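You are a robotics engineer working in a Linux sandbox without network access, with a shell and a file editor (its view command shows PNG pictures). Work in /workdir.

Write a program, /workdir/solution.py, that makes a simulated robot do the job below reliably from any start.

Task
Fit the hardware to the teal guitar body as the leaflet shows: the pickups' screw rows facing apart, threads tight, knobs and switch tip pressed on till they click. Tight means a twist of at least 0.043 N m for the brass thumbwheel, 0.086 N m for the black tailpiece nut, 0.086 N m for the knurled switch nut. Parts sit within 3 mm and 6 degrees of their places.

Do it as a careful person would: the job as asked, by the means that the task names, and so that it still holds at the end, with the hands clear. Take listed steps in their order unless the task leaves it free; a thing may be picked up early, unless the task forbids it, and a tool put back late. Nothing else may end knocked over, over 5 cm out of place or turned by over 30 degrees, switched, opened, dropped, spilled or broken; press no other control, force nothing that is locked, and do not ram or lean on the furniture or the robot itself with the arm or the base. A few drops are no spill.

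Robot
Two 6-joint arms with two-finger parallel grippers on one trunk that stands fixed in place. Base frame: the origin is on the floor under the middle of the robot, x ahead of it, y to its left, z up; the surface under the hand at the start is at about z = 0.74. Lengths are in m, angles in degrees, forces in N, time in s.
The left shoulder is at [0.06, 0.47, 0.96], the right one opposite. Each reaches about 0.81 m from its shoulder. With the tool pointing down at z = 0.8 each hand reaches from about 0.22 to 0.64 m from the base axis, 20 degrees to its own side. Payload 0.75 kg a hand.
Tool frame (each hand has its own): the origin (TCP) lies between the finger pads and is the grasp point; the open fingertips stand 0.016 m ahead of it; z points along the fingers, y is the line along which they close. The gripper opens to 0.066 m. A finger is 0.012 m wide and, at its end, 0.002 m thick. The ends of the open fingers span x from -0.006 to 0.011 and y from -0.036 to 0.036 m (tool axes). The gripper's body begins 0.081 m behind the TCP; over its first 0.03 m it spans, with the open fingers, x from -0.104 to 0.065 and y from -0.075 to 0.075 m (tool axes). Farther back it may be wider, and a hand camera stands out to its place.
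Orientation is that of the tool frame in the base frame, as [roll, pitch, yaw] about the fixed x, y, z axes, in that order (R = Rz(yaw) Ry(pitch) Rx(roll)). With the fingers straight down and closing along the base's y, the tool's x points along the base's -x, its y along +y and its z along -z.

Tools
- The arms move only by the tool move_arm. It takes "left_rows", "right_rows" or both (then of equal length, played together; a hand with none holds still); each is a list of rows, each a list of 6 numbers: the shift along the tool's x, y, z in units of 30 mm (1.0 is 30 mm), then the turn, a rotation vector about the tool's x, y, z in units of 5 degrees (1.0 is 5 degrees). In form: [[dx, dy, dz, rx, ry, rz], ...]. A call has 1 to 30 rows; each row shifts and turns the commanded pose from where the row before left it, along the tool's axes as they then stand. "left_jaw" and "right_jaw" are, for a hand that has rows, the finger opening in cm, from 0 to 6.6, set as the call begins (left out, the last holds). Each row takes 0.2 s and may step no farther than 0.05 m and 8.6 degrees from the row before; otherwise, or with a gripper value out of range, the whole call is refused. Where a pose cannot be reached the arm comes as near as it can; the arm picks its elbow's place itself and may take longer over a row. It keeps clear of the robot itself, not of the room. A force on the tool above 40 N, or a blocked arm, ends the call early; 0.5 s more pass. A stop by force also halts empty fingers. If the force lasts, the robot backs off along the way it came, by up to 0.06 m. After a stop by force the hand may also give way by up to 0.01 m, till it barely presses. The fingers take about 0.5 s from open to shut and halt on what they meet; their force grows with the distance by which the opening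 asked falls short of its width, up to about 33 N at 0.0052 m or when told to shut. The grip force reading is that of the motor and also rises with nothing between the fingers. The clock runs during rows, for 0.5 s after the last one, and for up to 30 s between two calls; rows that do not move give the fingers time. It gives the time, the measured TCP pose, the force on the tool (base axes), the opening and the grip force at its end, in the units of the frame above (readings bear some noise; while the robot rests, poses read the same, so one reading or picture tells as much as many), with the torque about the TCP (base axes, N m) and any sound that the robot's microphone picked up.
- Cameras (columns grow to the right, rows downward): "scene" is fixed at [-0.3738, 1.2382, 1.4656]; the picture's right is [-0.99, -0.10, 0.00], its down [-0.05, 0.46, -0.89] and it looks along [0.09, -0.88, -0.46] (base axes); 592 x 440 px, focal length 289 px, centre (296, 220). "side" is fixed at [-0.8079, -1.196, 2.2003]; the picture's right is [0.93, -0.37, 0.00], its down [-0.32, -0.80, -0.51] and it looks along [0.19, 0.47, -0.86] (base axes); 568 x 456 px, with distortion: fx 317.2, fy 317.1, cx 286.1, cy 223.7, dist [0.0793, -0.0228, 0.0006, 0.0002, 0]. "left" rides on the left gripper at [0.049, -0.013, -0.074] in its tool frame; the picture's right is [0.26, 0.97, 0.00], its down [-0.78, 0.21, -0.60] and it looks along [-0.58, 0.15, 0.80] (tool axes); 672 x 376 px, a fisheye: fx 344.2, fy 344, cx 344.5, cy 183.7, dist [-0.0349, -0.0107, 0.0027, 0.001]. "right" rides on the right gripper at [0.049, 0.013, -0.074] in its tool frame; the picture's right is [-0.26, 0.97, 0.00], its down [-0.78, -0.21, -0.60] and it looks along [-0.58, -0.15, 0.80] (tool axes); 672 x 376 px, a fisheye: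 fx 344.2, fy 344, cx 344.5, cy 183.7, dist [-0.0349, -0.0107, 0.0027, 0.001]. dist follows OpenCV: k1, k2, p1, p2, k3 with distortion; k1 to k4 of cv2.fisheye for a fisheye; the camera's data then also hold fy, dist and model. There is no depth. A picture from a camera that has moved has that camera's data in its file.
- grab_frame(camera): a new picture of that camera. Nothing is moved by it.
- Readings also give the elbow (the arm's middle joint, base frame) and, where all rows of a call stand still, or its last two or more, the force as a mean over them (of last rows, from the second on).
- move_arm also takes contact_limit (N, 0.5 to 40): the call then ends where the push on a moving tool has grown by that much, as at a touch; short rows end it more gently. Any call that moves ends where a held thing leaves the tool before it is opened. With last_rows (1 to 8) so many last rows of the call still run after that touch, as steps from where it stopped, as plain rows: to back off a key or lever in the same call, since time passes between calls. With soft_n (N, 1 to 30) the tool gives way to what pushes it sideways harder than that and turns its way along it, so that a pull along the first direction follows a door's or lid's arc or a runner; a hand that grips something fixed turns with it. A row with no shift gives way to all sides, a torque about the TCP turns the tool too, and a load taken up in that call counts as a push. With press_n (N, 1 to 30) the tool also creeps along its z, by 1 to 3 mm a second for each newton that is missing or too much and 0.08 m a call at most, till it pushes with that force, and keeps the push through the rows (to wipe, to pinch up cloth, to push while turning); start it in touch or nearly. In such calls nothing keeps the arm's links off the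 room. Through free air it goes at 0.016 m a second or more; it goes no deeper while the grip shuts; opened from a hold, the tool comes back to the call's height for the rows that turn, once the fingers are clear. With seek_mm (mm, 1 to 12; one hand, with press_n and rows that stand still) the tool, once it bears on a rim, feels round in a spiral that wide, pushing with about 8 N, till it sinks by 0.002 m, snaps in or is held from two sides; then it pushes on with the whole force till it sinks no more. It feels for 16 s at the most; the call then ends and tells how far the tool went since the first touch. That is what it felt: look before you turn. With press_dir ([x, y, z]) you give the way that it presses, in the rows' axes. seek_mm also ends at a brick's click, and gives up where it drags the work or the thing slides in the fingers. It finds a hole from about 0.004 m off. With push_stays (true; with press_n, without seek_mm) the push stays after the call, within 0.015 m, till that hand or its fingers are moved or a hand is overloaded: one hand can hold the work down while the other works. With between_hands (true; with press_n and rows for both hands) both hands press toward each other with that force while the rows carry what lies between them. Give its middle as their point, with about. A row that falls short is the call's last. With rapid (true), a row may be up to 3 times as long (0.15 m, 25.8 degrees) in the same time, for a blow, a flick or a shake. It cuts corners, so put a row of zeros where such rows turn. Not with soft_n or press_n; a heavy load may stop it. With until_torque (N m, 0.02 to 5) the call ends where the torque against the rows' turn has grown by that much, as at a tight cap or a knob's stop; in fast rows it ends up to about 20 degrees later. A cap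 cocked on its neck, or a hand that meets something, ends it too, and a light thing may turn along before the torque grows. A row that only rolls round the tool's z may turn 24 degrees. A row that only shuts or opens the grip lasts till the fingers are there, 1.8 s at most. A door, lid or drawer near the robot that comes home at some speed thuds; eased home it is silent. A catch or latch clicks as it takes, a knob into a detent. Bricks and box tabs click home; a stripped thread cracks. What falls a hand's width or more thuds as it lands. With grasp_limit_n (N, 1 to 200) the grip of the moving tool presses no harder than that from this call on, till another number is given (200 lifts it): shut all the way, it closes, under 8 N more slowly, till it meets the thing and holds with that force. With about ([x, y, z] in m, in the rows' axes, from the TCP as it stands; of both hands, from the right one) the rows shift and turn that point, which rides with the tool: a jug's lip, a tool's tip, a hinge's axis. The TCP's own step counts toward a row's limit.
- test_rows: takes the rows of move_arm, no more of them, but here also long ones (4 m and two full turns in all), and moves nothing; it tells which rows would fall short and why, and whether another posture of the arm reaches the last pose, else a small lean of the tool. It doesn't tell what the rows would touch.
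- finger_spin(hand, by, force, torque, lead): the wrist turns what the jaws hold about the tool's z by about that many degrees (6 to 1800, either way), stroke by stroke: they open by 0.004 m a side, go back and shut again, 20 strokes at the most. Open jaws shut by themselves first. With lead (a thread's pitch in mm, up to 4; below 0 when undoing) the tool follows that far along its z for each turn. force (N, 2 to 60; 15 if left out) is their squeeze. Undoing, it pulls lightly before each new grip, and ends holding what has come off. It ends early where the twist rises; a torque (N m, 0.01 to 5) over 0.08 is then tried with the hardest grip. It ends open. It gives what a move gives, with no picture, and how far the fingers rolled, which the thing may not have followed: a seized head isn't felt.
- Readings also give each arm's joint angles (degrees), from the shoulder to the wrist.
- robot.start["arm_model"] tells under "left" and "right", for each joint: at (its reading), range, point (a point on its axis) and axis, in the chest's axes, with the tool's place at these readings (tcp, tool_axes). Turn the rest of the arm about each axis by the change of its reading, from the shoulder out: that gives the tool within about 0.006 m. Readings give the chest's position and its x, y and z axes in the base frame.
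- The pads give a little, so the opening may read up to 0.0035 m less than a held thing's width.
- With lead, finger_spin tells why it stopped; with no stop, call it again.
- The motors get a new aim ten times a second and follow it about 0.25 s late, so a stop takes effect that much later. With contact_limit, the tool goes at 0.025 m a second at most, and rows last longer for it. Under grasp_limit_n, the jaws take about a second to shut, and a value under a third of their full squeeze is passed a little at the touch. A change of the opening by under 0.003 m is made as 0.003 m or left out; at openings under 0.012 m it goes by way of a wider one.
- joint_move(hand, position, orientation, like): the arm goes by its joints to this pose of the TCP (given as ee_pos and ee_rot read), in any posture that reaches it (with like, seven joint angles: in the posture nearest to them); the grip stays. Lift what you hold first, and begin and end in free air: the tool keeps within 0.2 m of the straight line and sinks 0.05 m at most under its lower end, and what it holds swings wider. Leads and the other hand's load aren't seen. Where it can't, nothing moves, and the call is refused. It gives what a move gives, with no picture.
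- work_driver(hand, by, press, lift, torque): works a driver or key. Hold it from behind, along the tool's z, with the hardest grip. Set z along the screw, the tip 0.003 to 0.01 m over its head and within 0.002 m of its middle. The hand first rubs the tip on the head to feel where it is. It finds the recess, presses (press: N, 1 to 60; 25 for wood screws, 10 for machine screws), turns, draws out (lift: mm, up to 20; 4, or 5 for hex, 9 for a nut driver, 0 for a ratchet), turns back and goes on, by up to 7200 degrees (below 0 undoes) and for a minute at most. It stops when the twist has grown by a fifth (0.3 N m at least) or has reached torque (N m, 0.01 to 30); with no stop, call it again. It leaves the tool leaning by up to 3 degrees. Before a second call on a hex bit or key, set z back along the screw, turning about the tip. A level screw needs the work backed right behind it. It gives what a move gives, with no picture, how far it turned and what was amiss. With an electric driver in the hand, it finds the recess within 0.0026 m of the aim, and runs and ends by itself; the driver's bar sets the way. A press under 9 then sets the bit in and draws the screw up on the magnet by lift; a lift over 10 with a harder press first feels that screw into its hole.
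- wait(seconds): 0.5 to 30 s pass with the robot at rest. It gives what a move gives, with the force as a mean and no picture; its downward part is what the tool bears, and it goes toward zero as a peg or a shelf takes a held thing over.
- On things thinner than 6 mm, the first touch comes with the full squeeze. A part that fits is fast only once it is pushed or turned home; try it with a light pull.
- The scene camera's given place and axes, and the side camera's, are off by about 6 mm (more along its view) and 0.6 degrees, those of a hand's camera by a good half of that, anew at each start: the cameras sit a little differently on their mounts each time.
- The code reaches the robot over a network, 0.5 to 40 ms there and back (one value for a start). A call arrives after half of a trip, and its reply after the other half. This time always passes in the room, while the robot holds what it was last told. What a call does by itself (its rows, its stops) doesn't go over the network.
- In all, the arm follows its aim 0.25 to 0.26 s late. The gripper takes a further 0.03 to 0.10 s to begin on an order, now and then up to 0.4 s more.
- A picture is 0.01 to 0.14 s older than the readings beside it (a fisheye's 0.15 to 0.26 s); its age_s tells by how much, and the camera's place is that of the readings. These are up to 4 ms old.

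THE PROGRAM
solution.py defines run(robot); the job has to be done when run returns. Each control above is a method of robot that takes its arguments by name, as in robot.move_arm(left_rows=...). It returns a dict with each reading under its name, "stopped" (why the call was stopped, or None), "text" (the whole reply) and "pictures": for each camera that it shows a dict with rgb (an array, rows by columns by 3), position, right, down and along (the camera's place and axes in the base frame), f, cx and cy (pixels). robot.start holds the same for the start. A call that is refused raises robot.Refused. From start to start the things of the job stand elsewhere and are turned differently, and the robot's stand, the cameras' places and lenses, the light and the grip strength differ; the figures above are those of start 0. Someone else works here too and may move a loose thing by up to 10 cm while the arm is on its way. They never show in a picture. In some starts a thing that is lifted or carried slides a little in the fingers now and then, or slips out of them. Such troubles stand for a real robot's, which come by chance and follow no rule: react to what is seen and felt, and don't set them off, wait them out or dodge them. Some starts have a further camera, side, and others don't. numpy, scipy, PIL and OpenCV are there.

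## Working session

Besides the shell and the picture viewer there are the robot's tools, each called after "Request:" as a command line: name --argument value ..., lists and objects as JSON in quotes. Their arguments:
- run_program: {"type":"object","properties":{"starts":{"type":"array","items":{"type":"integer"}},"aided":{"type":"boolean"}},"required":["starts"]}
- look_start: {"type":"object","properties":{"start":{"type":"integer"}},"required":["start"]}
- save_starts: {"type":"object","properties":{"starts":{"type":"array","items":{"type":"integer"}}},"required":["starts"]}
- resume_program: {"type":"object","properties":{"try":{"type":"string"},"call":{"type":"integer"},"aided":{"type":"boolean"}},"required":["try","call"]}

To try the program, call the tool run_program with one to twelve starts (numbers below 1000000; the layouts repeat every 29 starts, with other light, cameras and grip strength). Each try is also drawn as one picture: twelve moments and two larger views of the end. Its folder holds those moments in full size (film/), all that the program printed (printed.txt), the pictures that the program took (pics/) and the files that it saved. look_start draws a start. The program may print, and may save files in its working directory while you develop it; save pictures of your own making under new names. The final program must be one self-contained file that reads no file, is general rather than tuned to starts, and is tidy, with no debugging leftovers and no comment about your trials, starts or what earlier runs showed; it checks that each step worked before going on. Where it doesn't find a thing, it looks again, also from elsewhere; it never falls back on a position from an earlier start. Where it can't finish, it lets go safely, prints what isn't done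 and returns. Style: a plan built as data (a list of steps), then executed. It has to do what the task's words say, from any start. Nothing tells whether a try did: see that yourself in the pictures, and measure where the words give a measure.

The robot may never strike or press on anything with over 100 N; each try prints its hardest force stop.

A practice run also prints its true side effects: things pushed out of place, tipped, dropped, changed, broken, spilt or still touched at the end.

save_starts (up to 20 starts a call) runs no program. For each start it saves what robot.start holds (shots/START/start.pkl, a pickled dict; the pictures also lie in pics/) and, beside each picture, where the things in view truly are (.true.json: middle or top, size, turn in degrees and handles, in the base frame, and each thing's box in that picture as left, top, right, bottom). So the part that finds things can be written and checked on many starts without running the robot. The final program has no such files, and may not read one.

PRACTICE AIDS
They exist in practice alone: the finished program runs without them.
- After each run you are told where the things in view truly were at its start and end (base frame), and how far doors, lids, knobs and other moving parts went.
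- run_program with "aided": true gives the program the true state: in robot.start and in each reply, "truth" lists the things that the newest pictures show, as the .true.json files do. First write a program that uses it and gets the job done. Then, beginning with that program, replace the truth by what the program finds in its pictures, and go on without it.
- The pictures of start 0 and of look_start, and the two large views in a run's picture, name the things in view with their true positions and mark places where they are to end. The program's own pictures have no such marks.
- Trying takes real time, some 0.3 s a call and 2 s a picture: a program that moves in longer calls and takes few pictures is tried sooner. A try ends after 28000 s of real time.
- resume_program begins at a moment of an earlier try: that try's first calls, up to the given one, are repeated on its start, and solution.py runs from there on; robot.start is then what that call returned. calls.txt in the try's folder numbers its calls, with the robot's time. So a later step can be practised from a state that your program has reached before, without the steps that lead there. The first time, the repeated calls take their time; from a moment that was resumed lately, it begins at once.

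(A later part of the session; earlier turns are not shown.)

```bash
cd /workdir; cat dev/src/c_vision.py dev/src/d_body.py
```

```text
# ---------------------------------------------------------------- pictures

def finger_edges(gap):
    """The three straight edges of each fingertip that stand against the background."""
    lines = []
    for side in (-1, 1):
        mirror = np.array([1, side, 1])
        for start, way, first, last in (((8.3, 0.05, 16.0), (-1, -0.01, -0.04), 1.5, 8.5),
                                        ((-1.35, -0.05, 15.6), (-0.37, 0.10, -1), 2, 30),
                                        ((8.3, 1.94, 16.0), (0.21, 0.43, -1), 1.5, 22)):
            points = (start + np.outer(np.linspace(first, last, 14), way) + [0, gap / 2, 0]) * mirror
            sense = side * (1 if way[0] > 0 else -1)
            lines.append(np.c_[points, np.tile(way * mirror * sense, (14, 1))])
    return np.vstack(lines)


def finger_screens(gap):
    """Convex solids that hide what the fingers hide from their camera."""
    tip = [(8.3, 0, 16), (8.3, 2, 16), (-1.4, 0, 16), (-23, 6, -47), (-33, 73, -46), (9, 6, -26), (17, 25, -31)]
    root = [(13, 6, -24), (5, 30, -22), (15, 6, -34), (27, 29, -46), (-7, 12, -60), (22, 26, -68), (-26, 6, -48),
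            (-18, 34, -50), (-20, 10, -76), (-24, 50, -84)]
    return [(np.array(solid) + [0, gap / 2, 0]) * [1, side, 1] for solid in (tip, root) for side in (-1, 1)]


def outline_of(corners, eye, spacing):
    """Points and directions along the silhouette of a convex solid seen from eye."""
    ahead = unit(corners.mean(0) - eye)
    across = unit(np.cross(ahead, np.eye(3)[abs(ahead).argmin()]))
    rays = corners - eye
    flat = rays @ np.c_[across, np.cross(ahead, across)] / np.maximum(rays @ ahead, 1e-3)[:, None]
    order = cv2.convexHull((flat * 1000).astype(np.float32), returnPoints=False)[:, 0]
    order = np.r_[order, order[0]]
    lengths = np.r_[0, np.cumsum(np.linalg.norm(np.diff(flat[order], axis=0), axis=1) + 1e-9)]
    count = int(np.clip(lengths[-1] / spacing, 12, 400))
    along = (np.arange(count) + 0.5) / count * lengths[-1]
    piece = np.searchsorted(lengths, along) - 1
    first, way = corners[order[piece]], np.diff(corners[order], axis=0)[piece]
    share = (along - lengths[piece]) / np.diff(lengths)[piece]
    return np.c_[first + way * share[:, None], unit(way)]


class Picture:
    """A frame of a hand camera, with the pose of the hand that took it."""

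    def __init__(self, arm, frame):
        self.arm, self.joints, self.reading, self.gap = arm, arm.joints, arm.reading, arm.gap
        self.focal = np.array([frame["f"], frame["fy"]])
        self.centre = np.array([frame["cx"], frame["cy"]])
        self.distortion = np.r_[frame["dist"][::-1], 1.0]
        self.rgb = cv2.GaussianBlur(np.asarray(frame["rgb"], np.float32), (0, 0), 0.6)
        self.layers = {}
        self.place()

    def place(self):
        """Takes over the arm's present calibration."""
        self.tool = self.arm.correct(self.joints, self.reading)
        self.camera = self.tool @ self.arm.mount
        rows, columns = np.indices(self.rgb.shape[:2])
        self.hidden = (np.hypot(columns - self.centre[0], rows - self.centre[1]) > 345).astype(np.uint8)
        for solid in finger_screens(self.gap):
            self.cover(self.hidden, apply(self.tool, solid), 2)

    def project(self, points):
        local = (points - self.camera[:3, 3]) @ self.camera[:3, :3]
        radius = np.hypot(local[..., 0], local[..., 1]) + 1e-9
        angle = np.minimum(np.arctan2(radius, local[..., 2]), 1.5)
        scale = angle * np.polyval(self.distortion, angle ** 2) / radius
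        return self.centre + self.focal * local[..., :2] * scale[..., None]

    def cover(self, mask, corners, margin):
        """Paints the silhouette of a convex solid into a mask."""
        polygon = self.project(outline_of(corners, self.camera[:3, 3], 0.012)[:, :3])
        polygon = [np.round(polygon * 8).astype(np.int32)]
        cv2.fillPoly(mask, polygon, 1, shift=3)
        if margin:
            cv2.polylines(mask, polygon, True, 1, 2 * margin, shift=3)

    def screened(self, solids, margin=2):
        """The mask of hidden pixels, with some convex solids added."""
        mask = self.hidden.copy()
        for corners in solids:
            if (unit(corners - self.camera[:3, 3]) @ self.camera[:3, 2]).max() > 0.5:
                self.cover(mask, corners, margin)
        return mask

    def layer(self, name):
        if name not in self.layers:
            self.layers[name] = LOOKS[name](self.rgb * self.arm.tint).astype(np.float32)
            if name == "gold":
                glare = ramp(self.rgb[..., :2].min(2), 225, 245) * ramp(self.rgb[..., 2] / (self.rgb[..., 1] + 1), 0.92, 0.82)
                self.layers[name] = np.maximum(self.layers[name], glare)
        return self.layers[name]


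def sample(image, pixels, outside=0.0):
    pixels = np.asarray(pixels, np.float32)
    return cv2.remap(image, pixels[..., 0], pixels[..., 1], cv2.INTER_LINEAR, borderValue=outside)


def ramp(value, low, high):
    return np.clip((value - low) / (high - low), 0, 1)


def neutral(rgb):
    return ramp((rgb.min(2) + 4) / (rgb.max(2) + 4), 0.6, 0.8)


# How much each pixel looks like a material; colours are scaled so that the table reads as WOOD.
WOOD = np.array([190.0, 149.0, 105.0])
LOOKS = {
    "finger": lambda rgb: -np.log(rgb.max(2) + 20) / 1.2,
    "bare": lambda rgb: (rgb @ [1, -0.5, -0.5]) / 70,
    "pale": lambda rgb: neutral(rgb) * ramp(rgb.max(2), 50, 95),
    "black": lambda rgb: np.maximum(ramp(rgb.max(2), 80, 45), neutral(rgb) * ramp(rgb.max(2), 160, 110)),
    "gold": lambda rgb: ramp((rgb[..., 2] + 4) / (rgb[..., 1] + 4), 0.68, 0.52) * ramp(rgb[..., 0], 45, 85),
    "bright": lambda rgb: np.log(rgb.min(2) + 20) / 0.7,
    "mixed": lambda rgb: np.max([LOOKS[name](rgb) for name in ("pale", "black", "gold")], axis=0),
}


def find_edges(picture, look, edges, span, hidden):
    """Looks across model edges (world points and directions) for the step from the material to its surroundings.

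    Returns which were in view, how clear each step is, its distance in pixels and the pixels per millimetre of each point.
    """
    points = edges[:, :3]
    pixels = picture.project(points)
    slope = (picture.project(points[:, None] + 0.05 * np.eye(3)) - pixels[:, None]) / 0.05
    way = unit(np.einsum("ni,nij->nj", edges[:, 3:], slope))
    normal = np.c_[way[:, 1], -way[:, 0]]
    steps = np.arange(-span - 3, span + 3.01, 0.5)
    grid = pixels[:, None] + steps[:, None] * normal[:, None]
    covered = sample(hidden, grid, 1) > 0
    if look == "any":
        fall = np.linalg.norm(ndimage.gaussian_filter1d(np.log(sample(picture.rgb, grid) + 20), 2.0, axis=1, order=1), axis=2) * 9
    else:
        fall = -ndimage.gaussian_filter1d(sample(picture.layer(look), grid), 2.0, axis=1, order=1) * 6.5
    fall[ndimage.maximum_filter1d(covered, 7, axis=1)] = 0
    score = np.minimum(fall, 0.7 + 0.1 * fall) * np.exp(-0.5 * (steps / (span + 1)) ** 2)
    best, each = score[:, 6:-6].argmax(1) + 6, np.arange(len(points))
    clarity = fall[each, best]
    change = ndimage.gaussian_filter1d(sample(picture.rgb, grid), 1.2, axis=1, order=1)
    change = np.einsum("nkc,nc->nk", change, change[each, best])
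    for _ in range(3):
        best = best + np.argmax([change[each, best + k] for k in (-1, 0, 1)], axis=0) - 1
    before, peak, after = (change[each, best + k] for k in (-1, 0, 1))
    distance = steps[best] + np.clip(0.25 * (before - after) / np.minimum(before - 2 * peak + after, -1e-9), -0.5, 0.5)
    visible = ~covered[:, len(steps) // 2 - 3:len(steps) // 2 + 4].any(1)
    return visible, clarity, distance, np.einsum("nij,nj->ni", slope, normal)


@dataclass
class Fit:
    pose: np.ndarray
    seen: int
    matched: int
    weight: np.ndarray

    @property
    def quality(self):
        return self.matched / max(self.seen, 12)


def fit(views, guess, doubt, spans=(8, 5, 3, 2, 2), axes=None):
    """Moves a model until its edges lie on those in the pictures; the edges may all stand out a little, as under glare.

    views lists (picture, mask of hidden pixels, function that gives the edges); doubt is the prior spread along and about axes.
    """
    anchor = guess if axes is None else pose(guess[:3, 3], axes[:3, :3])
    prior, moved, result = np.diag(1 / np.square([*doubt, 0.3])), np.zeros(7), Fit(guess, 0, 0, np.zeros((6, 6)))
    for span in spans:
        frame, rows, gaps, seen = anchor @ nudge(moved[:6]), [np.zeros((0, 7))], [np.zeros(0)], 0
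        for picture, hidden, edges_of in views:
            for look, edges in edges_of(result.pose, picture):
                if len(edges):
                    visible, clarity, distance, pull = find_edges(picture, look, edges, span, hidden)
                    good = visible & (clarity > 0.2)
                    pull, lever = pull[good] @ frame[:3, :3], apply(inverse(frame), edges[good, :3])
                    rows.append(np.c_[pull, np.radians(np.cross(lever, pull)), np.ones(len(pull))])
                    gaps.append(distance[good])
                    seen += visible.sum()
        rows, gaps, step = np.vstack(rows), np.concatenate(gaps), np.zeros(7)
        for scale in np.geomspace(span / 1.5, max(span / 8, 0.4), 6):
            trust = 1 / (1 + ((rows @ step - gaps) / scale) ** 2) / max(scale, 0.7) ** 2
            weight = rows.T @ (rows * trust[:, None])
            step = np.linalg.solve(weight + prior + np.diag([0] * 6 + [50 * (span > 3)]), rows.T @ (trust * gaps) - prior @ moved)
        moved[:6] = offset(anchor, frame @ nudge(step[:6]))
        matched = int((abs(rows @ step - gaps) < 1.0).sum())
        result = Fit(anchor @ nudge(moved[:6]) @ inverse(anchor) @ guess, int(seen), matched, weight[:6, :6])
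    return result


def carried(where, edges):
    return np.c_[apply(where, edges[:, :3]), edges[:, 3:] @ where[:3, :3].T]


def measure_mount(arm, pictures):
    """Finds how the camera sits on the hand from where the fingers appear."""
    for picture in pictures:
        picture.place()
    found = []
    for picture in pictures:
        clear = np.zeros_like(picture.hidden)
        edges = finger_edges(picture.gap)
        found.append(fit([(picture, clear, lambda where, _: [("finger", carried(where, edges))])], picture.tool,
                         (3, 3, 3, 0.3, 0.3, 0.3), (26, 22, 14, 8, 5, 3, 2)))
    good = [offset(picture.tool, f.pose) for picture, f in zip(pictures, found) if f.quality > 0.6]
    if good:
        arm.mount = inverse(nudge(np.median(good, axis=0))) @ arm.mount
    return len(good)


# ---------------------------------------------------------------- the guitar body
# Its frame lies in the top face, x toward the neck, y toward the switch.

TOP = TABLE + 47
BODY_OUTLINE = np.array([
    (-204, 0), (-203, -30), (-198, -62), (-188, -98), (-172, -127), (-150, -147), (-120, -160), (-88, -163), (-55, -157),
    (-25, -143), (0, -130), (25, -118), (52, -113), (80, -118), (110, -126), (135, -127), (160, -122), (178, -110),
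    (186, -95), (184, -84), (173, -73), (159, -63), (154, -52), (158, -41), (170, -35), (190, -34), (202, -29), (205, 0),
    (204, 29), (188, 35), (175, 44), (171, 54), (178, 67), (193, 78), (205, 87), (209, 100), (202, 117), (185, 128),
    (160, 131), (135, 128), (110, 121), (82, 111), (55, 106), (28, 111), (0, 125), (-28, 140), (-58, 153), (-88, 158),
    (-118, 154), (-145, 143), (-168, 123), (-185, 97), (-196, 65), (-202, 35)], float)


def rounded(length, width, radius, pieces=6):
    """Corners of a rectangle with rounded corners, counter-clockwise."""
    corners = []
    for quarter, signs in enumerate(((1, 1), (-1, 1), (-1, -1), (1, -1))):
        angles = np.radians(np.linspace(0, 90, pieces + 1) + 90 * quarter)
        corners.append((np.array([length, width]) / 2 - radius) * signs + radius * np.c_[np.cos(angles), np.sin(angles)])
    return np.vstack(corners)


def disc(diameter):
    angles = np.radians(np.arange(0, 360, 10))
    return diameter / 2 * np.c_[np.cos(angles), np.sin(angles)]


def prism(polygon, low, high):
    return np.vstack([np.c_[polygon, np.full(len(polygon), z)] for z in (low, high)])


def lathe(*profile):
    return np.vstack([np.c_[disc(diameter), np.full(36, z)] for diameter, z in profile])


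def rim(polygon, z=0.0, spacing=2.5, hole=False):
    """Edge points and directions around a flat polygon whose material lies inside, or outside for a hole."""
    loop = np.vstack([polygon, polygon[:1]])[::1 if hole else -1]
    lengths = np.r_[0, np.cumsum(np.linalg.norm(np.diff(loop, axis=0), axis=1) + 1e-9)]
    along = np.linspace(0, lengths[-1], max(10, int(lengths[-1] / spacing)), endpoint=False)
    behind, ahead = (np.c_[np.interp(along + d, lengths, loop[:, 0], period=lengths[-1]),
                           np.interp(along + d, lengths, loop[:, 1], period=lengths[-1]), np.full(len(along), z)] for d in (-0.2, 0.2))
    return np.c_[(behind + ahead) / 2, unit(ahead - behind)]


ARM_REST = rounded(260, 90, 1) + [-90, 140]
CAVITIES = (shift(-5, 0), shift(88, 0))
POSTS = (shift(-58, 37), shift(-58, -37))
STUDS = (shift(-108, 41), shift(-108, -41))
JACK_HOLE = shift(-168.1, -30)
SLOT = shift(-83.1, -106.05) @ turn(z=8)
SWITCH = shift(150, 94)
STANDOFFS = (shift(54.5, -77.8), shift(130.1, -93.9), shift(112, -62.7))
POCKET = rim(rounded(100, 55.9, 5.6) + [175.05, 0], spacing=4)
NARROW_OPENINGS = [carried(JACK_HOLE, rim(disc(17.5))), carried(SLOT, rim(rounded(139.8, 25.5, 12.75), spacing=4))]
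LANDMARKS = NARROW_OPENINGS + [
    *(carried(at, rim(rounded(39.3, 71.3, 2.8), spacing=4)) for at in CAVITIES),
    *(carried(at, rim(disc(12.2), 1.0)) for at in POSTS),
    *(carried(at, rim(disc(14.1), 1.1)) for at in STUDS),
    POCKET[POCKET[:, 0] < 190],
]


def plan_view(picture, image, frame, half, pitch, outside=0.0):
    """The picture laid flat on the xy plane of a frame."""
    x, y = np.meshgrid(*(np.arange(-h, h + 0.1, pitch) for h in half))
    points = apply(frame, np.stack([x, y, 0 * x], -1))
    return sample(image, picture.project(points), outside), np.linalg.norm(points - picture.camera[:3, 3], axis=-1)


def match_body(picture, guess, slide, turns, heights=(0,)):
    """Rough pose of the body: slides a drawing of its top face over the teal in the picture."""
    pitch, half = 3.0, np.array([225, 180])
    drawing = np.zeros((2 * half[::-1] / pitch + 1).astype(int), np.float32)
    for polygon, value in [(BODY_OUTLINE, 1)] + [(mark[:, :2], 0) for mark in LANDMARKS]:
        cv2.fillPoly(drawing, [np.round((polygon + half) / pitch * 8).astype(np.int32)], value, shift=3)
    drawing = cv2.GaussianBlur(drawing, (0, 0), 0.8) - cv2.GaussianBlur(drawing, (0, 0), 5)
    teal = -np.clip(picture.layer("bare") * 3 + 0.5, -1, 1) * (1 - picture.hidden)
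    best = (-np.inf, guess)
    for angle, height in itertools.product(turns, heights):
        frame = guess @ turn(z=angle) @ shift(z=height)
        flat, distance = plan_view(picture, teal, frame, half + slide, pitch)
        flat *= np.minimum(200 / distance, 1.5) ** 2
        _, score, _, cell = cv2.minMaxLoc(cv2.matchTemplate(flat, drawing, cv2.TM_CCORR))
        if score > best[0]:
            best = (score, frame @ shift(*(np.array(cell) * pitch - slide)))
    return best[1]


def body_edges(where, picture):
    edges = carried(where, np.vstack(LANDMARKS))
    return [("bare", edges[np.linalg.norm(edges[:, :3] - picture.camera[:3, 3], axis=1) < 320])]


def calibrate(sightings, body):
    """Joint offsets of the arms and the body's pose, from where each picture shows the body."""
    arms = list(dict.fromkeys(picture.arm for picture, _, _ in sightings))
    doubt = np.tile([0.8, 0.3, 0.3, 2.5, 2.5, 2.5, 1.5, 1.5, 1.5], len(arms))

    def misfit(x):
        for arm, values in zip(arms, x[3:].reshape(-1, 9)):
            arm.zero, arm.base = values[:6].copy(), values[6:].copy()
        where = shift(x[0], x[1], TOP) @ turn(z=x[2])
        errors = [root @ offset(picture.arm.correct(picture.joints, picture.reading) @ picture.arm.mount @ seen, where)
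                  for picture, seen, root in sightings]
        return np.r_[np.concatenate(errors), x[3:] / doubt]

    start = np.r_[body[:2, 3], bearing(body[:2, 0]), np.concatenate([np.r_[arm.zero, arm.base] for arm in arms])]
    x = least_squares(misfit, start, loss="soft_l1", f_scale=2.0, max_nfev=15).x
    errors = misfit(x)[:6 * len(sightings)].reshape(-1, 6)
    return shift(x[0], x[1], TOP) @ turn(z=x[2]), np.sqrt((errors ** 2).mean(1))


def sight_body(picture, guess):
    """The body's pose in the camera's frame, with the weights that go with it; None if it is not clear."""
    found = fit([(picture, picture.hidden, body_edges)], guess, (12, 12, 12, 4, 4, 4), (14, 10, 6, 4, 3, 2))
    if found.matched < 50 or found.quality < 0.6:
        return None
    relative = inverse(picture.camera) @ found.pose
    hand = inverse(found.pose) @ picture.tool
    jitter = np.eye(6)
    jitter[:3, 3:] = np.radians(np.cross(hand[:3, 3], np.eye(3))).T
    spread = np.linalg.inv(found.weight + 1e-3 * np.eye(6)) + jitter @ np.diag([0.15] * 3 + [0.06] * 3) ** 2 @ jitter.T
    return picture, relative, np.linalg.inv(np.linalg.cholesky(spread))
```

```bash
cd /workdir; cat dev/src/e_parts.py dev/src/f_search.py dev/src/g_plan.py
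```

```text
# ---------------------------------------------------------------- the parts
# A part's frame lies in the middle of its underside; the fingers close along its x.

def softened(polygon, reach):
    share = np.linspace(0, 1, 5)[:, None]
    return np.vstack([b + reach * (unit(a - b) * (1 - share) ** 2 + unit(c - b) * share ** 2)
                      for a, b, c in zip(np.roll(polygon, 1, 0), polygon, np.roll(polygon, -1, 0))])


def bores(diameter, z, centres=((0, 0),)):
    return np.vstack([rim(disc(diameter) + centre, z, 1.2, hole=True) for centre in centres])


def ears(diameter, distance, z):
    arc = rim(disc(diameter), z, 1.2)
    return np.vstack([carried(turn(z=angle) @ shift(y=distance), arc[arc[:, 1] > -3]) for angle in (0, 180)])


@dataclass(eq=False)
class Kind:
    name: str
    colour: str         # the look of the part as a whole
    features: list      # (look, edges) or (look, corners of a convex solid)
    solids: list        # convex solids that make up the part
    width: float        # between the pads
    grip: float         # height of the fingertips over the underside
    period: float = 0   # turn after which it is the same again; 0 if it is round
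    holds: tuple = (0,)     # where along y it may be held
    face: np.ndarray = None     # corners of what shows its colour from above, if not its first feature
    hollow: np.ndarray = None   # outline of a wide opening through it
    upright: tuple = None   # for a part on its side: its kind when it stands, and that kind's frame in this one

    def __post_init__(self):
        self.face = self.features[0][1][:, :3] if self.face is None else self.face

    def edges(self, where, picture):
        return [(look, carried(where, shape) if shape.shape[1] == 6 else outline_of(apply(where, shape), picture.camera[:3, 3], 0.008))
                for look, shape in self.features]

    @property
    def corners(self):
        return np.vstack(self.solids)

    @property
    def height(self):
        return self.corners[:, 2].max()

    @property
    def radius(self):
        return np.hypot(*self.corners[:, :2].T).max()


SCREWS = [(9.5, 10.4 * k) for k in np.arange(6) - 2.5]
SHAFTS = [(0, 38.0 * k) for k in np.arange(4) - 1.5]
GUARD_OUTLINE = softened(np.array([(-29.5, -63.9), (10.5, -54.4), (22.6, 6.3), (26.4, 56.8), (3.9, 57.4), (-29.5, 44.3)]), 6) + [3, 0]
GUARD_HOLES = [(-2.5, -39.1), (13.6, 36.5)]
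KNOB_SHAPE = lathe((19, 0), (19, 14), (17, 16.3), (12, 18.2), (3, 19))
TIP_SHAPE = lathe((9.9, 0), (11.4, 5), (11.4, 13.7), (6.6, 17.9))

PICKUP = Kind("pickup", "pale", [("pale", rim(rounded(36.6, 68.6, 3.2), 23.4, 2)), ("bright", bores(5.9, 23.5, SCREWS))],
              [prism(rounded(38, 70, 4), 0, 24)], 38, 15, 360, (0, -10, 10))
RING = Kind("pickup ring", "pale", [("bright", rim(rounded(49.4, 81.3, 4.2), 8, 2)), ("bright", rim(rounded(38.8, 70.8, 2), 8, 2, hole=True))],
            [prism(rounded(49.4, 81.3, 4.2), 0, 8)], 49.4, 2.5, 180, (0, -10, 10), hollow=rounded(38.8, 70.8, 2))
BRIDGE = Kind("bridge", "mixed", [("pale", ears(13.4, 37, 10.5)), ("bright", bores(5.1, 10.5, [(0, -37), (0, 37)]))],
              [prism(rounded(13.6, 87.6, 6.8), 0, 10.5), prism(rounded(6, 62, 1), 10, 14)], 12.6, 3, 180, (0, -10, 10))
TAILPIECE = Kind("tailpiece", "pale", [("pale", ears(18.4, 41, 7.5)), ("bright", bores(6.7, 7.5, [(0, -41), (0, 41)]))],
                 [prism(rounded(19, 101, 9.5), 0, 7.5), prism(rounded(15, 61, 1), 7, 14)], 16, 3, 180, (0, -10, 10))
PANEL = Kind("control panel", "pale", [("bright", rim(rounded(34, 158, 17, 12), 18, 3))]
             + [("gold", lathe((5.8, 22), (5.8, 31), (4.8, 31.5)) + [*at, 0]) for at in SHAFTS],
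             [prism(rounded(34, 158, 17), 15, 18), prism(rounded(22, 136, 11), 0, 15)]
             + [lathe((10, 18), (6, 31.5)) + [*at, 0] for at in SHAFTS], 34, 13, 180, (0, -19, 19, -38, 38))
JACK = Kind("output jack", "pale", [("pale", rim(disc(30), 16.3, 1.5)), ("pale", rim(disc(14.2), 25.5, 1.2)), ("bright", bores(6.1, 25.5))],
            [lathe((30, 14), (30, 16.3)), lathe((15, 0), (15, 25.5))], 30, 11)
WHEEL = Kind("thumbwheel", "gold", [("gold", lathe((20.4, 3.3), (20.4, 8))), ("gold", bores(4.8, 8))], [lathe((21, 0), (21, 8))], 20.6, 2.5)
CAP_NUT = Kind("tailpiece nut", "black", [("black", lathe((17.8, 0), (17.8, 11.5), (13.5, 13.5)))], [lathe((18, 0), (18, 13.5))], 17.8, 5)
KNOB = Kind("knob", "pale", [("any", KNOB_SHAPE)], [KNOB_SHAPE], 19, 5, face=lathe((16.6, 14.5), (13, 17.6)))
GUARD = Kind("pickguard", "black", [("black", prism(GUARD_OUTLINE, 0, 3)), ("bright", bores(5.2, 3, GUARD_HOLES))],
             [prism(GUARD_OUTLINE, 0, 3)], 53, -1, 360, (14,))
PLATE = Kind("switch plate", "pale", [("bright", rim(disc(33.7), 2, 1.5)), ("bright", bores(12.9, 2))], [lathe((34, 0), (34, 2))], 33.7, 0, hollow=disc(12.9))
SWITCH_NUT = Kind("switch nut", "pale", [("pale", rim(disc(18.2), 7, 1.2)), ("pale", bores(12.2, 7))], [lathe((19, 0), (19, 7))], 18.6, 2, hollow=disc(12.2))
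TIP = Kind("switch tip", "gold", [("gold", TIP_SHAPE)], [TIP_SHAPE], 11.6, 7)
LEAFLET = Kind("leaflet", "pale", [("pale", rim(rounded(14, 422, 1) + [7, 0]))],
               [prism(rounded(200 - x, 428, 1, 1) + [96 + x / 2, 0], 0, 16 + 1.85 * x) for x in range(0, 150, 10)], 14, 0, 360)


def on_its_side(kind):
    frame = shift(z=kind.radius) @ turn(x=90) @ shift(z=-kind.height / 2)
    features = [(look, apply(frame, shape)) for look, shape in kind.features if shape.shape[1] == 3]
    return Kind(kind.name, kind.colour, features, [apply(frame, solid) for solid in kind.solids], kind.width, 1, 360, upright=(kind, frame))


LYING_TIP = on_its_side(TIP)
ATTITUDES = {TIP: (LYING_TIP, TIP)}


@dataclass(eq=False)
class Thing:
    kind: Kind
    pose: np.ndarray
    aboard: bool = False    # on the guitar body
    started: bool = False   # on its thread or shaft
    clicked: bool = False
    fitted: bool = False
    held: np.ndarray = None     # its pose in the frame of the tool that holds it
    source: np.ndarray = None   # where it was last picked up, in the body's frame

    @property
    def solids(self):
        return [apply(self.pose, solid) for solid in self.kind.solids]


# ---------------------------------------------------------------- finding parts

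def mosaic(views, look, frame, half, pitch):
    """A plan of the xy plane of a frame, from the pictures that see each spot best."""
    total, weights = 0.0, 1e-9
    for picture, hidden in views:
        flat, distance = plan_view(picture, np.dstack([picture.layer(look), 1 - hidden.astype(np.float32)]), frame, half, pitch)
        weight = (flat[..., 1] > 0.99) * ((picture.camera[2, 3] - frame[2, 3]) / distance) ** 4 * (200 / distance) ** 2 * (distance < 420)
        total, weights = total + weight * flat[..., 0], weights + weight
    return (total / weights).astype(np.float32)


def stencils(kind, angles, pitch):
    """For each turn of a part, weights that add up its face and take away its surroundings."""
    outline = kind.face[:, :2]
    size = 2 * int((np.hypot(*outline.T).max() + 8) / pitch) + 1

    def depth_in(polygon):
        fine = np.zeros((3 * size, 3 * size), np.uint8)
        cv2.fillPoly(fine, [cv2.convexHull(np.round(3 * (polygon / pitch + size // 2) + 1).astype(np.int32))], 1)
        return (ndimage.distance_transform_edt(fine) - ndimage.distance_transform_edt(1 - fine)) * pitch / 3

    depth = depth_in(outline)
    face, band = depth > 0, (depth < -2) & (depth > -6)
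    band = band / band.sum() * (1 if kind is LEAFLET else 1.5)
    if kind.hollow is not None:
        depth = depth_in(kind.hollow)
        face, band = face & (depth < 0), 0.7 * band + 0.4 * (depth > 1.5) / (depth > 1.5).sum()
    fine, middle = (9 * (face / face.sum() - band)).astype(np.float32), (1.5 * size - 0.5,) * 2
    return [cv2.resize(cv2.warpAffine(fine, cv2.getRotationMatrix2D(middle, -angle, 1), fine.shape), (size, size),
                       interpolation=cv2.INTER_AREA) for angle in angles]


def likely_places(views, kind, centre, half, free=None, angles=None, count=7):
    """Where on a level surface, within half of centre, the pictures look most like a part: (score, pose), best first."""
    pitch = np.clip(kind.radius / 16, 1.5, 3)
    frame = shift(*centre) @ shift(z=(kind.face[:, 2].min() + kind.face[:, 2].max()) / 2)
    wide = np.ceil((np.array(half) + min(kind.radius, 90) + 8) / pitch) * pitch
    plan = mosaic(views, kind.colour, frame, wide, pitch)
    if angles is None:
        angles = np.linspace(0, kind.period, int(kind.period * max(kind.radius, 20) / 320), endpoint=False) if kind.period else [0]
    scores = np.array([cv2.filter2D(plan, -1, stencil, borderType=cv2.BORDER_CONSTANT) for stencil in stencils(kind, angles, pitch)])
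    spots = np.indices(plan.shape).transpose(1, 2, 0)[..., ::-1] * pitch - wide
    best, found = scores.max(0) * (abs(spots) <= half).all(-1), []
    if free:
        best *= free(spots + centre[:2])
    for _ in range(count):
        _, score, _, (column, row) = cv2.minMaxLoc(best)
        if score < 0.12:
            break
        found.append((score, shift(*centre) @ shift(*spots[row, column]) @ turn(z=angles[scores[:, row, column].argmax()])))
        cv2.circle(best, (column, row), int(max(kind.width, 0.8 * kind.radius) / pitch), 0, -1)
    return found


def best_view(views, kind, place):
    """The picture that shows most of a part, and largest."""
    def merit(view):
        picture, hidden = view
        clear = 1 - sample(hidden, picture.project(apply(place, kind.corners))[None], 1).mean()
        way = picture.camera[:3, 3] - place[:3, 3]
        return clear ** 3 * way[2] / (way @ way)
    return max(views, key=merit)


def fit_lying(view, kind, guess, spans=(8, 5, 3, 2)):
    """Fits a part that lies about: either way round if its ends differ, and aslant if it will not fit level."""
    guesses = [guess, guess @ turn(z=180)] if kind.period == 360 else [guess]
    spin = 6 if kind.period else 0.1
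    best = max((fit([(*view, kind.edges)], start, (5, 5, 1, 0.3, 0.3, spin), spans, np.eye(4)) for start in guesses), key=lambda f: f.matched)
    if kind.height < 4 and best.quality < 0.85:
        for angle in range(0, 360, 60):
            start = raised(best.pose, 5) @ turn(z=angle) @ turn(x=14) @ turn(z=-angle)
            slanted = fit([(*view, kind.edges)], start, (5, 5, 3, 10, 10, spin), (12, 8, 5, 3, 2, 2), np.eye(4))
            if slanted.quality > best.quality + 0.08:
                best = slanted
    return best


def fit_held(picture, kind, guess):
    """Fits a part that the fingers hold; where it does not fit, it may have slid or swivelled between them."""
    swivel = 8 if kind.height < 4 else 1.5 if kind.period else 0.4
    views, spin = [(picture, picture.hidden, kind.edges)], 0.6 if kind.period else 0.1
    best = fit(views, guess, (1.5, 0.3, 0.6, 0.3, swivel, spin), (10, 6, 4, 3, 2), picture.tool)
    if best.quality < 0.7:
        pivot = picture.tool @ shift(3, 0, 12)
        for slide, angle in itertools.product((0, -4, 4, -9, 9), (0, -15, 15)):
            start = pivot @ shift(x=slide) @ turn(y=angle) @ inverse(pivot) @ guess
            slid = fit(views, start, (3, 0.5, 3, 1.5, 8, 5 * spin), (16, 10, 6, 4, 3, 2), picture.tool)
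            if slid.matched > 1.15 * best.matched + 3:
                best = slid
    return best


# ---------------------------------------------------------------- choosing grasps

PAD = np.array([(x, 0, FINGERTIP - back) for back in np.arange(0, 12.1, 0.5) for x in np.linspace(-1.4 - 0.37 * back, 8.3 + 0.21 * back, 12)])
FIXTURES = [*((at, 5, 22) for at in POSTS), *((at, 7, 18) for at in STUDS), *((at, 11, 15) for at in STANDOFFS), (SWITCH, 13, 23)]


def hand_points(gap):
    """Points on the fingers and under the gripper's body that must stay clear."""
    fingers = [(x, side * (gap / 2 + y), FINGERTIP - back) for back in (0, 4, 9, 16, 26, 40) for side in (-1, 1)
               for x in np.linspace(-1.4 - 0.37 * back, 8.3 + 0.21 * back, 3) for y in (0, 2 + 0.43 * back)]
    return np.array(fingers + [(x, y, -72) for x in (-104, -60, 0, 35, 70) for y in (-60, -30, 0, 30, 60)])


class Relief:
    """The height of everything known on the table, cell by cell."""
    PITCH, CORNER, CELLS = 1.5, np.array([0, -800]), (700, 1070)

    def __init__(self, body, things):
        self.heights = np.full(self.CELLS, TABLE, np.float32)
        self.paint(apply(body, prism(BODY_OUTLINE, 0, 0)[:len(BODY_OUTLINE)]), TOP, convex=False)
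        for index, mark in enumerate(LANDMARKS):
            self.paint(apply(body, mark[:, :3]), TOP - (0.01 if index < len(NARROW_OPENINGS) else 0.1))
        level = self.heights.copy()
        self.paint(apply(body, prism(ARM_REST, 0, 0)), TOP - 0.1)
        self.heights = np.minimum(self.heights, level)
        solids = [apply(body @ at, lathe((width, height))) for at, width, height in FIXTURES]
        solids += [solid for thing in things for solid in thing.solids]
        for solid in sorted(solids, key=lambda corners: corners[:, 2].max()):
            self.paint(solid, solid[:, 2].max())
        self.flat = [ndimage.distance_transform_edt(abs(self.heights - TOP) < dip) * self.PITCH for dip in (0.005, 0.05)]

    def paint(self, corners, height, convex=True):
        cells = np.round((corners[:, 1::-1] - self.CORNER[::-1]) / self.PITCH * 8).astype(np.int32)
        cv2.fillPoly(self.heights, [cv2.convexHull(cells) if convex else cells], float(height), shift=3)

    def cells(self, points):
        cells = np.clip(np.round((points[..., :2] - self.CORNER) / self.PITCH).astype(int), 0, np.array(self.CELLS) - 1)
        return cells[..., 0], cells[..., 1]

    def clearance(self, tools, gap, support=0.0):
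        """For an array of tool poses, the least height of the hand over what lies under it; it may brush a support of the given height."""
        points = hand_points(gap) @ tools[..., :3, :3].swapaxes(-1, -2) + tools[..., None, :3, 3]
        return (np.maximum(points[..., 2], support) - self.heights[self.cells(points)]).min(-1)

    def room(self, places, kind):
        """For an array of part poses, how far the part stays from anything but the body's flat top; broad parts bridge narrow openings."""
        outline = np.vstack([kind.corners * [share, share, 0] for share in (1, 0.8, 0.6, 0.4, 0.2)])
        return self.flat[int(kind.width > 35)][self.cells(outline @ places[..., :3, :3].swapaxes(-1, -2) + places[..., None, :3, 3])].min(-1)


def pinch(kind, heading, lean, hold=0.0, axial=False):
    """The tool's pose in the frame of a part that it holds in the middle of its pads, or on its axis."""
    tool = tool_pose((0, 0, 0), heading, lean)
    heights = apply(tool, PAD)[:, 2]
    rise = kind.grip - heights.min()
    x, y, _ = apply(tool, PAD[heights + rise < min(kind.height, kind.grip + 10)].mean(0) * [not axial, 1, 1])
    return shift(-x, hold - y, rise) @ tool


@functools.cache
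def grasps(kind, rough):
    """Ways to hold a part: the tool's pose before and after the fingers shut, and the cost.

    Rough ones meet the part askew, so that it squares up between the pads; they only serve to fetch it nearer.
    """
    leans = (0, 7, 14, 21, 28, 35, 42, 48) if rough or kind.upright else (0, 7, 14, 21, 28, 35, 41)
    skews = np.array([-4, -3, -1.5, 0, 1.5, 3, 4]) * (10.5 if kind.width > 30 else 12) if kind.period else (0,)
    askew = itertools.product(skews, (-18, -8, 0, 8, 18)) if rough else [(0, 0)]
    ways = []
    for heading, lean, hold, (skew, roll) in itertools.product(
            (90, -90) if kind.period == 360 else (90,), sorted({*leans, *(-a for a in leans)}), kind.holds, askew):
        slope = np.sin(np.radians(abs(roll)))
        rise = max(-kind.width / 2 * slope, (kind.width / 2 + 10) * slope + min(1 - kind.grip, 0))
        square = raised(pinch(kind, heading, lean, hold), rise)
        met = shift(y=hold) @ turn(z=skew) @ shift(y=-hold) @ square @ shift(z=FINGERTIP) @ turn(x=roll) @ shift(z=-FINGERTIP)
        ways.append((met, square, ((hold - kind.holds[0]) / 20) ** 2 + abs(skew) / 8 + abs(roll) / 2))
    return [np.array(column) for column in zip(*ways)]


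def alike(kind, place, arm):
    """All poses in which a part looks the same as in this one."""
    if kind.period:
        return np.array([place @ turn(z=angle) for angle in np.arange(0, 360, kind.period)])
    start = bearing(place[:3, 3] - arm.shoulder) - bearing(place[:2, 0])
    return np.array([place @ turn(z=start + angle) for angle in range(0, 360, 15)])


def nearest_alike(kind, place, model):
    """Of the poses in which a part looks as at place, the one nearest to model."""
    angle = bearing((inverse(place) @ model)[:2, 0])
    return place @ turn(z=angle - wrap(angle, kind.period) if kind.period else angle)


def efforts(arm, relief, tools, gap, care=0):
    """The cost of each of an array of tool poses; care tells how much an easy posture and a good view matter."""
    cost = arm.effort(tools)
    able = np.isfinite(cost)
    cost[able] += np.where(relief.clearance(tools[able], gap) < -0.6, np.inf,
                           np.where(relief.clearance(tools[able], gap + 8) < -0.6, 1.5, 0))
    if care:
        sight = np.degrees(np.arccos(np.clip(-tools[..., 2, :3] @ unit(UP * 10 - arm.mount[:3, 3]), -1, 1)))
        cost = care * cost + (np.maximum(sight - 35, 0) / 16) ** 2
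    return cost


@dataclass
class Leg:
    """One pick and carry."""
    cost: float
    arm: Arm = None
    start: np.ndarray = None    # the part's pose, among those that look alike
    approach: np.ndarray = None     # the tool's pose in the part's frame before the fingers shut
    grasp: np.ndarray = None        # and after
    ends: np.ndarray = None     # poses at which it may be put
    extras: np.ndarray = None   # what each of them costs later on
    end: int = 0                # the best of them
    last: bool = True


def best_leg(arms, relief, kind, start, ends_for, extras=0.0, care=0, rough=False):
    """The cheapest way to take a part from start to one of the poses that ends_for(arm) lists."""
    approaches, holds, costs = grasps(kind, rough)
    best = Leg(np.inf)
    for arm in arms:
        starts, ends = alike(kind, start, arm), ends_for(arm)
        first = efforts(arm, relief, starts[:, None] @ approaches, kind.width + 8 + 4 * rough) + costs
        good = np.argsort(first.min(0))[:80]
        good = good[np.isfinite(first.min(0)[good])]
        if len(good) and len(ends):
            later = np.repeat(extras, len(ends) // np.size(extras))
            total = first.min(0)[good] + efforts(arm, relief, ends[:, None] @ holds[good], kind.width + 5, care) + later[:, None]
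            end, hold = np.unravel_index(total.argmin(), total.shape)
            if total.min() < best.cost:
                way = good[hold]
                best = Leg(total.min(), arm, starts[first[:, way].argmin()], approaches[way], holds[way], ends, later, end)
    return best


def spare_places(relief, body, kind):
    """Poses on the free, flat part of the body's top where a part can be put down for a while."""
    turns = range(0, int(kind.period), 30) if kind.period else (0,)
    places = np.array([body @ shift(x, y) @ turn(z=angle) for x in range(-180, 181, 9) for y in range(-140, 101, 9) for angle in turns])
    room = relief.room(places, kind)
    chosen = []
    for index in np.argsort(-np.minimum(room, 25) + 0.02 * places[:, 0, 3], kind="stable"):
        place = places[index]
        if room[index] < 7 or len(chosen) > 60:
            break
        if all(apart(place, other) > (45 if kind.period else 25) or place[:3, 0] @ other[:3, 0] < 0.99 for other in chosen):
            chosen.append(place)
    return chosen


def route(arms, relief, body, thing, goal, care):
    """The next leg on a part's way to a goal: straight there, or to a spare place where it is taken anew."""
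    kind = thing.kind
    if kind.upright:
        standing, frame = kind.upright
        places = spare_places(relief, body, standing)
        onward = np.array([best_leg(arms, relief, standing, place, lambda arm: alike(standing, goal, arm), care=care).cost for place in places])
        places = [places[index] for index in np.argsort(onward)[:6]]
        options = dict(ends_for=lambda arm: np.vstack([alike(standing, place, arm) for place in places]) @ inverse(frame),
                       extras=np.sort(onward)[:6])
    else:
        options = dict(ends_for=lambda arm: alike(kind, goal, arm), care=care)
    direct = best_leg(arms, relief, kind, thing.pose, **options)
    if direct.cost < (16 if kind.upright else 5):
        return direct
    stops = spare_places(relief, body, kind)
    at_stops = functools.cache(lambda arm: np.array([place for stop in stops for place in alike(kind, stop, arm)]))
    extras = np.array([best_leg(arms, relief, kind, stop, **options).cost for stop in stops]) + (8 if thing.aboard else 3)
    for hops, rough in ((1, False), (2, False), (1, True)):
        if hops > 1:
            extras = np.minimum(extras, [best_leg(arms, relief, kind, stop, at_stops, extras).cost + 8 for stop in stops])
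        detour = best_leg(arms, relief, kind, thing.pose, at_stops, extras, rough=rough)
        detour.last = False
        if np.isfinite(min(direct.cost, detour.cost)):
            return min(direct, detour, key=lambda leg: leg.cost)
    raise Trouble(f"no arm can bring the {kind.name} to its place")
```

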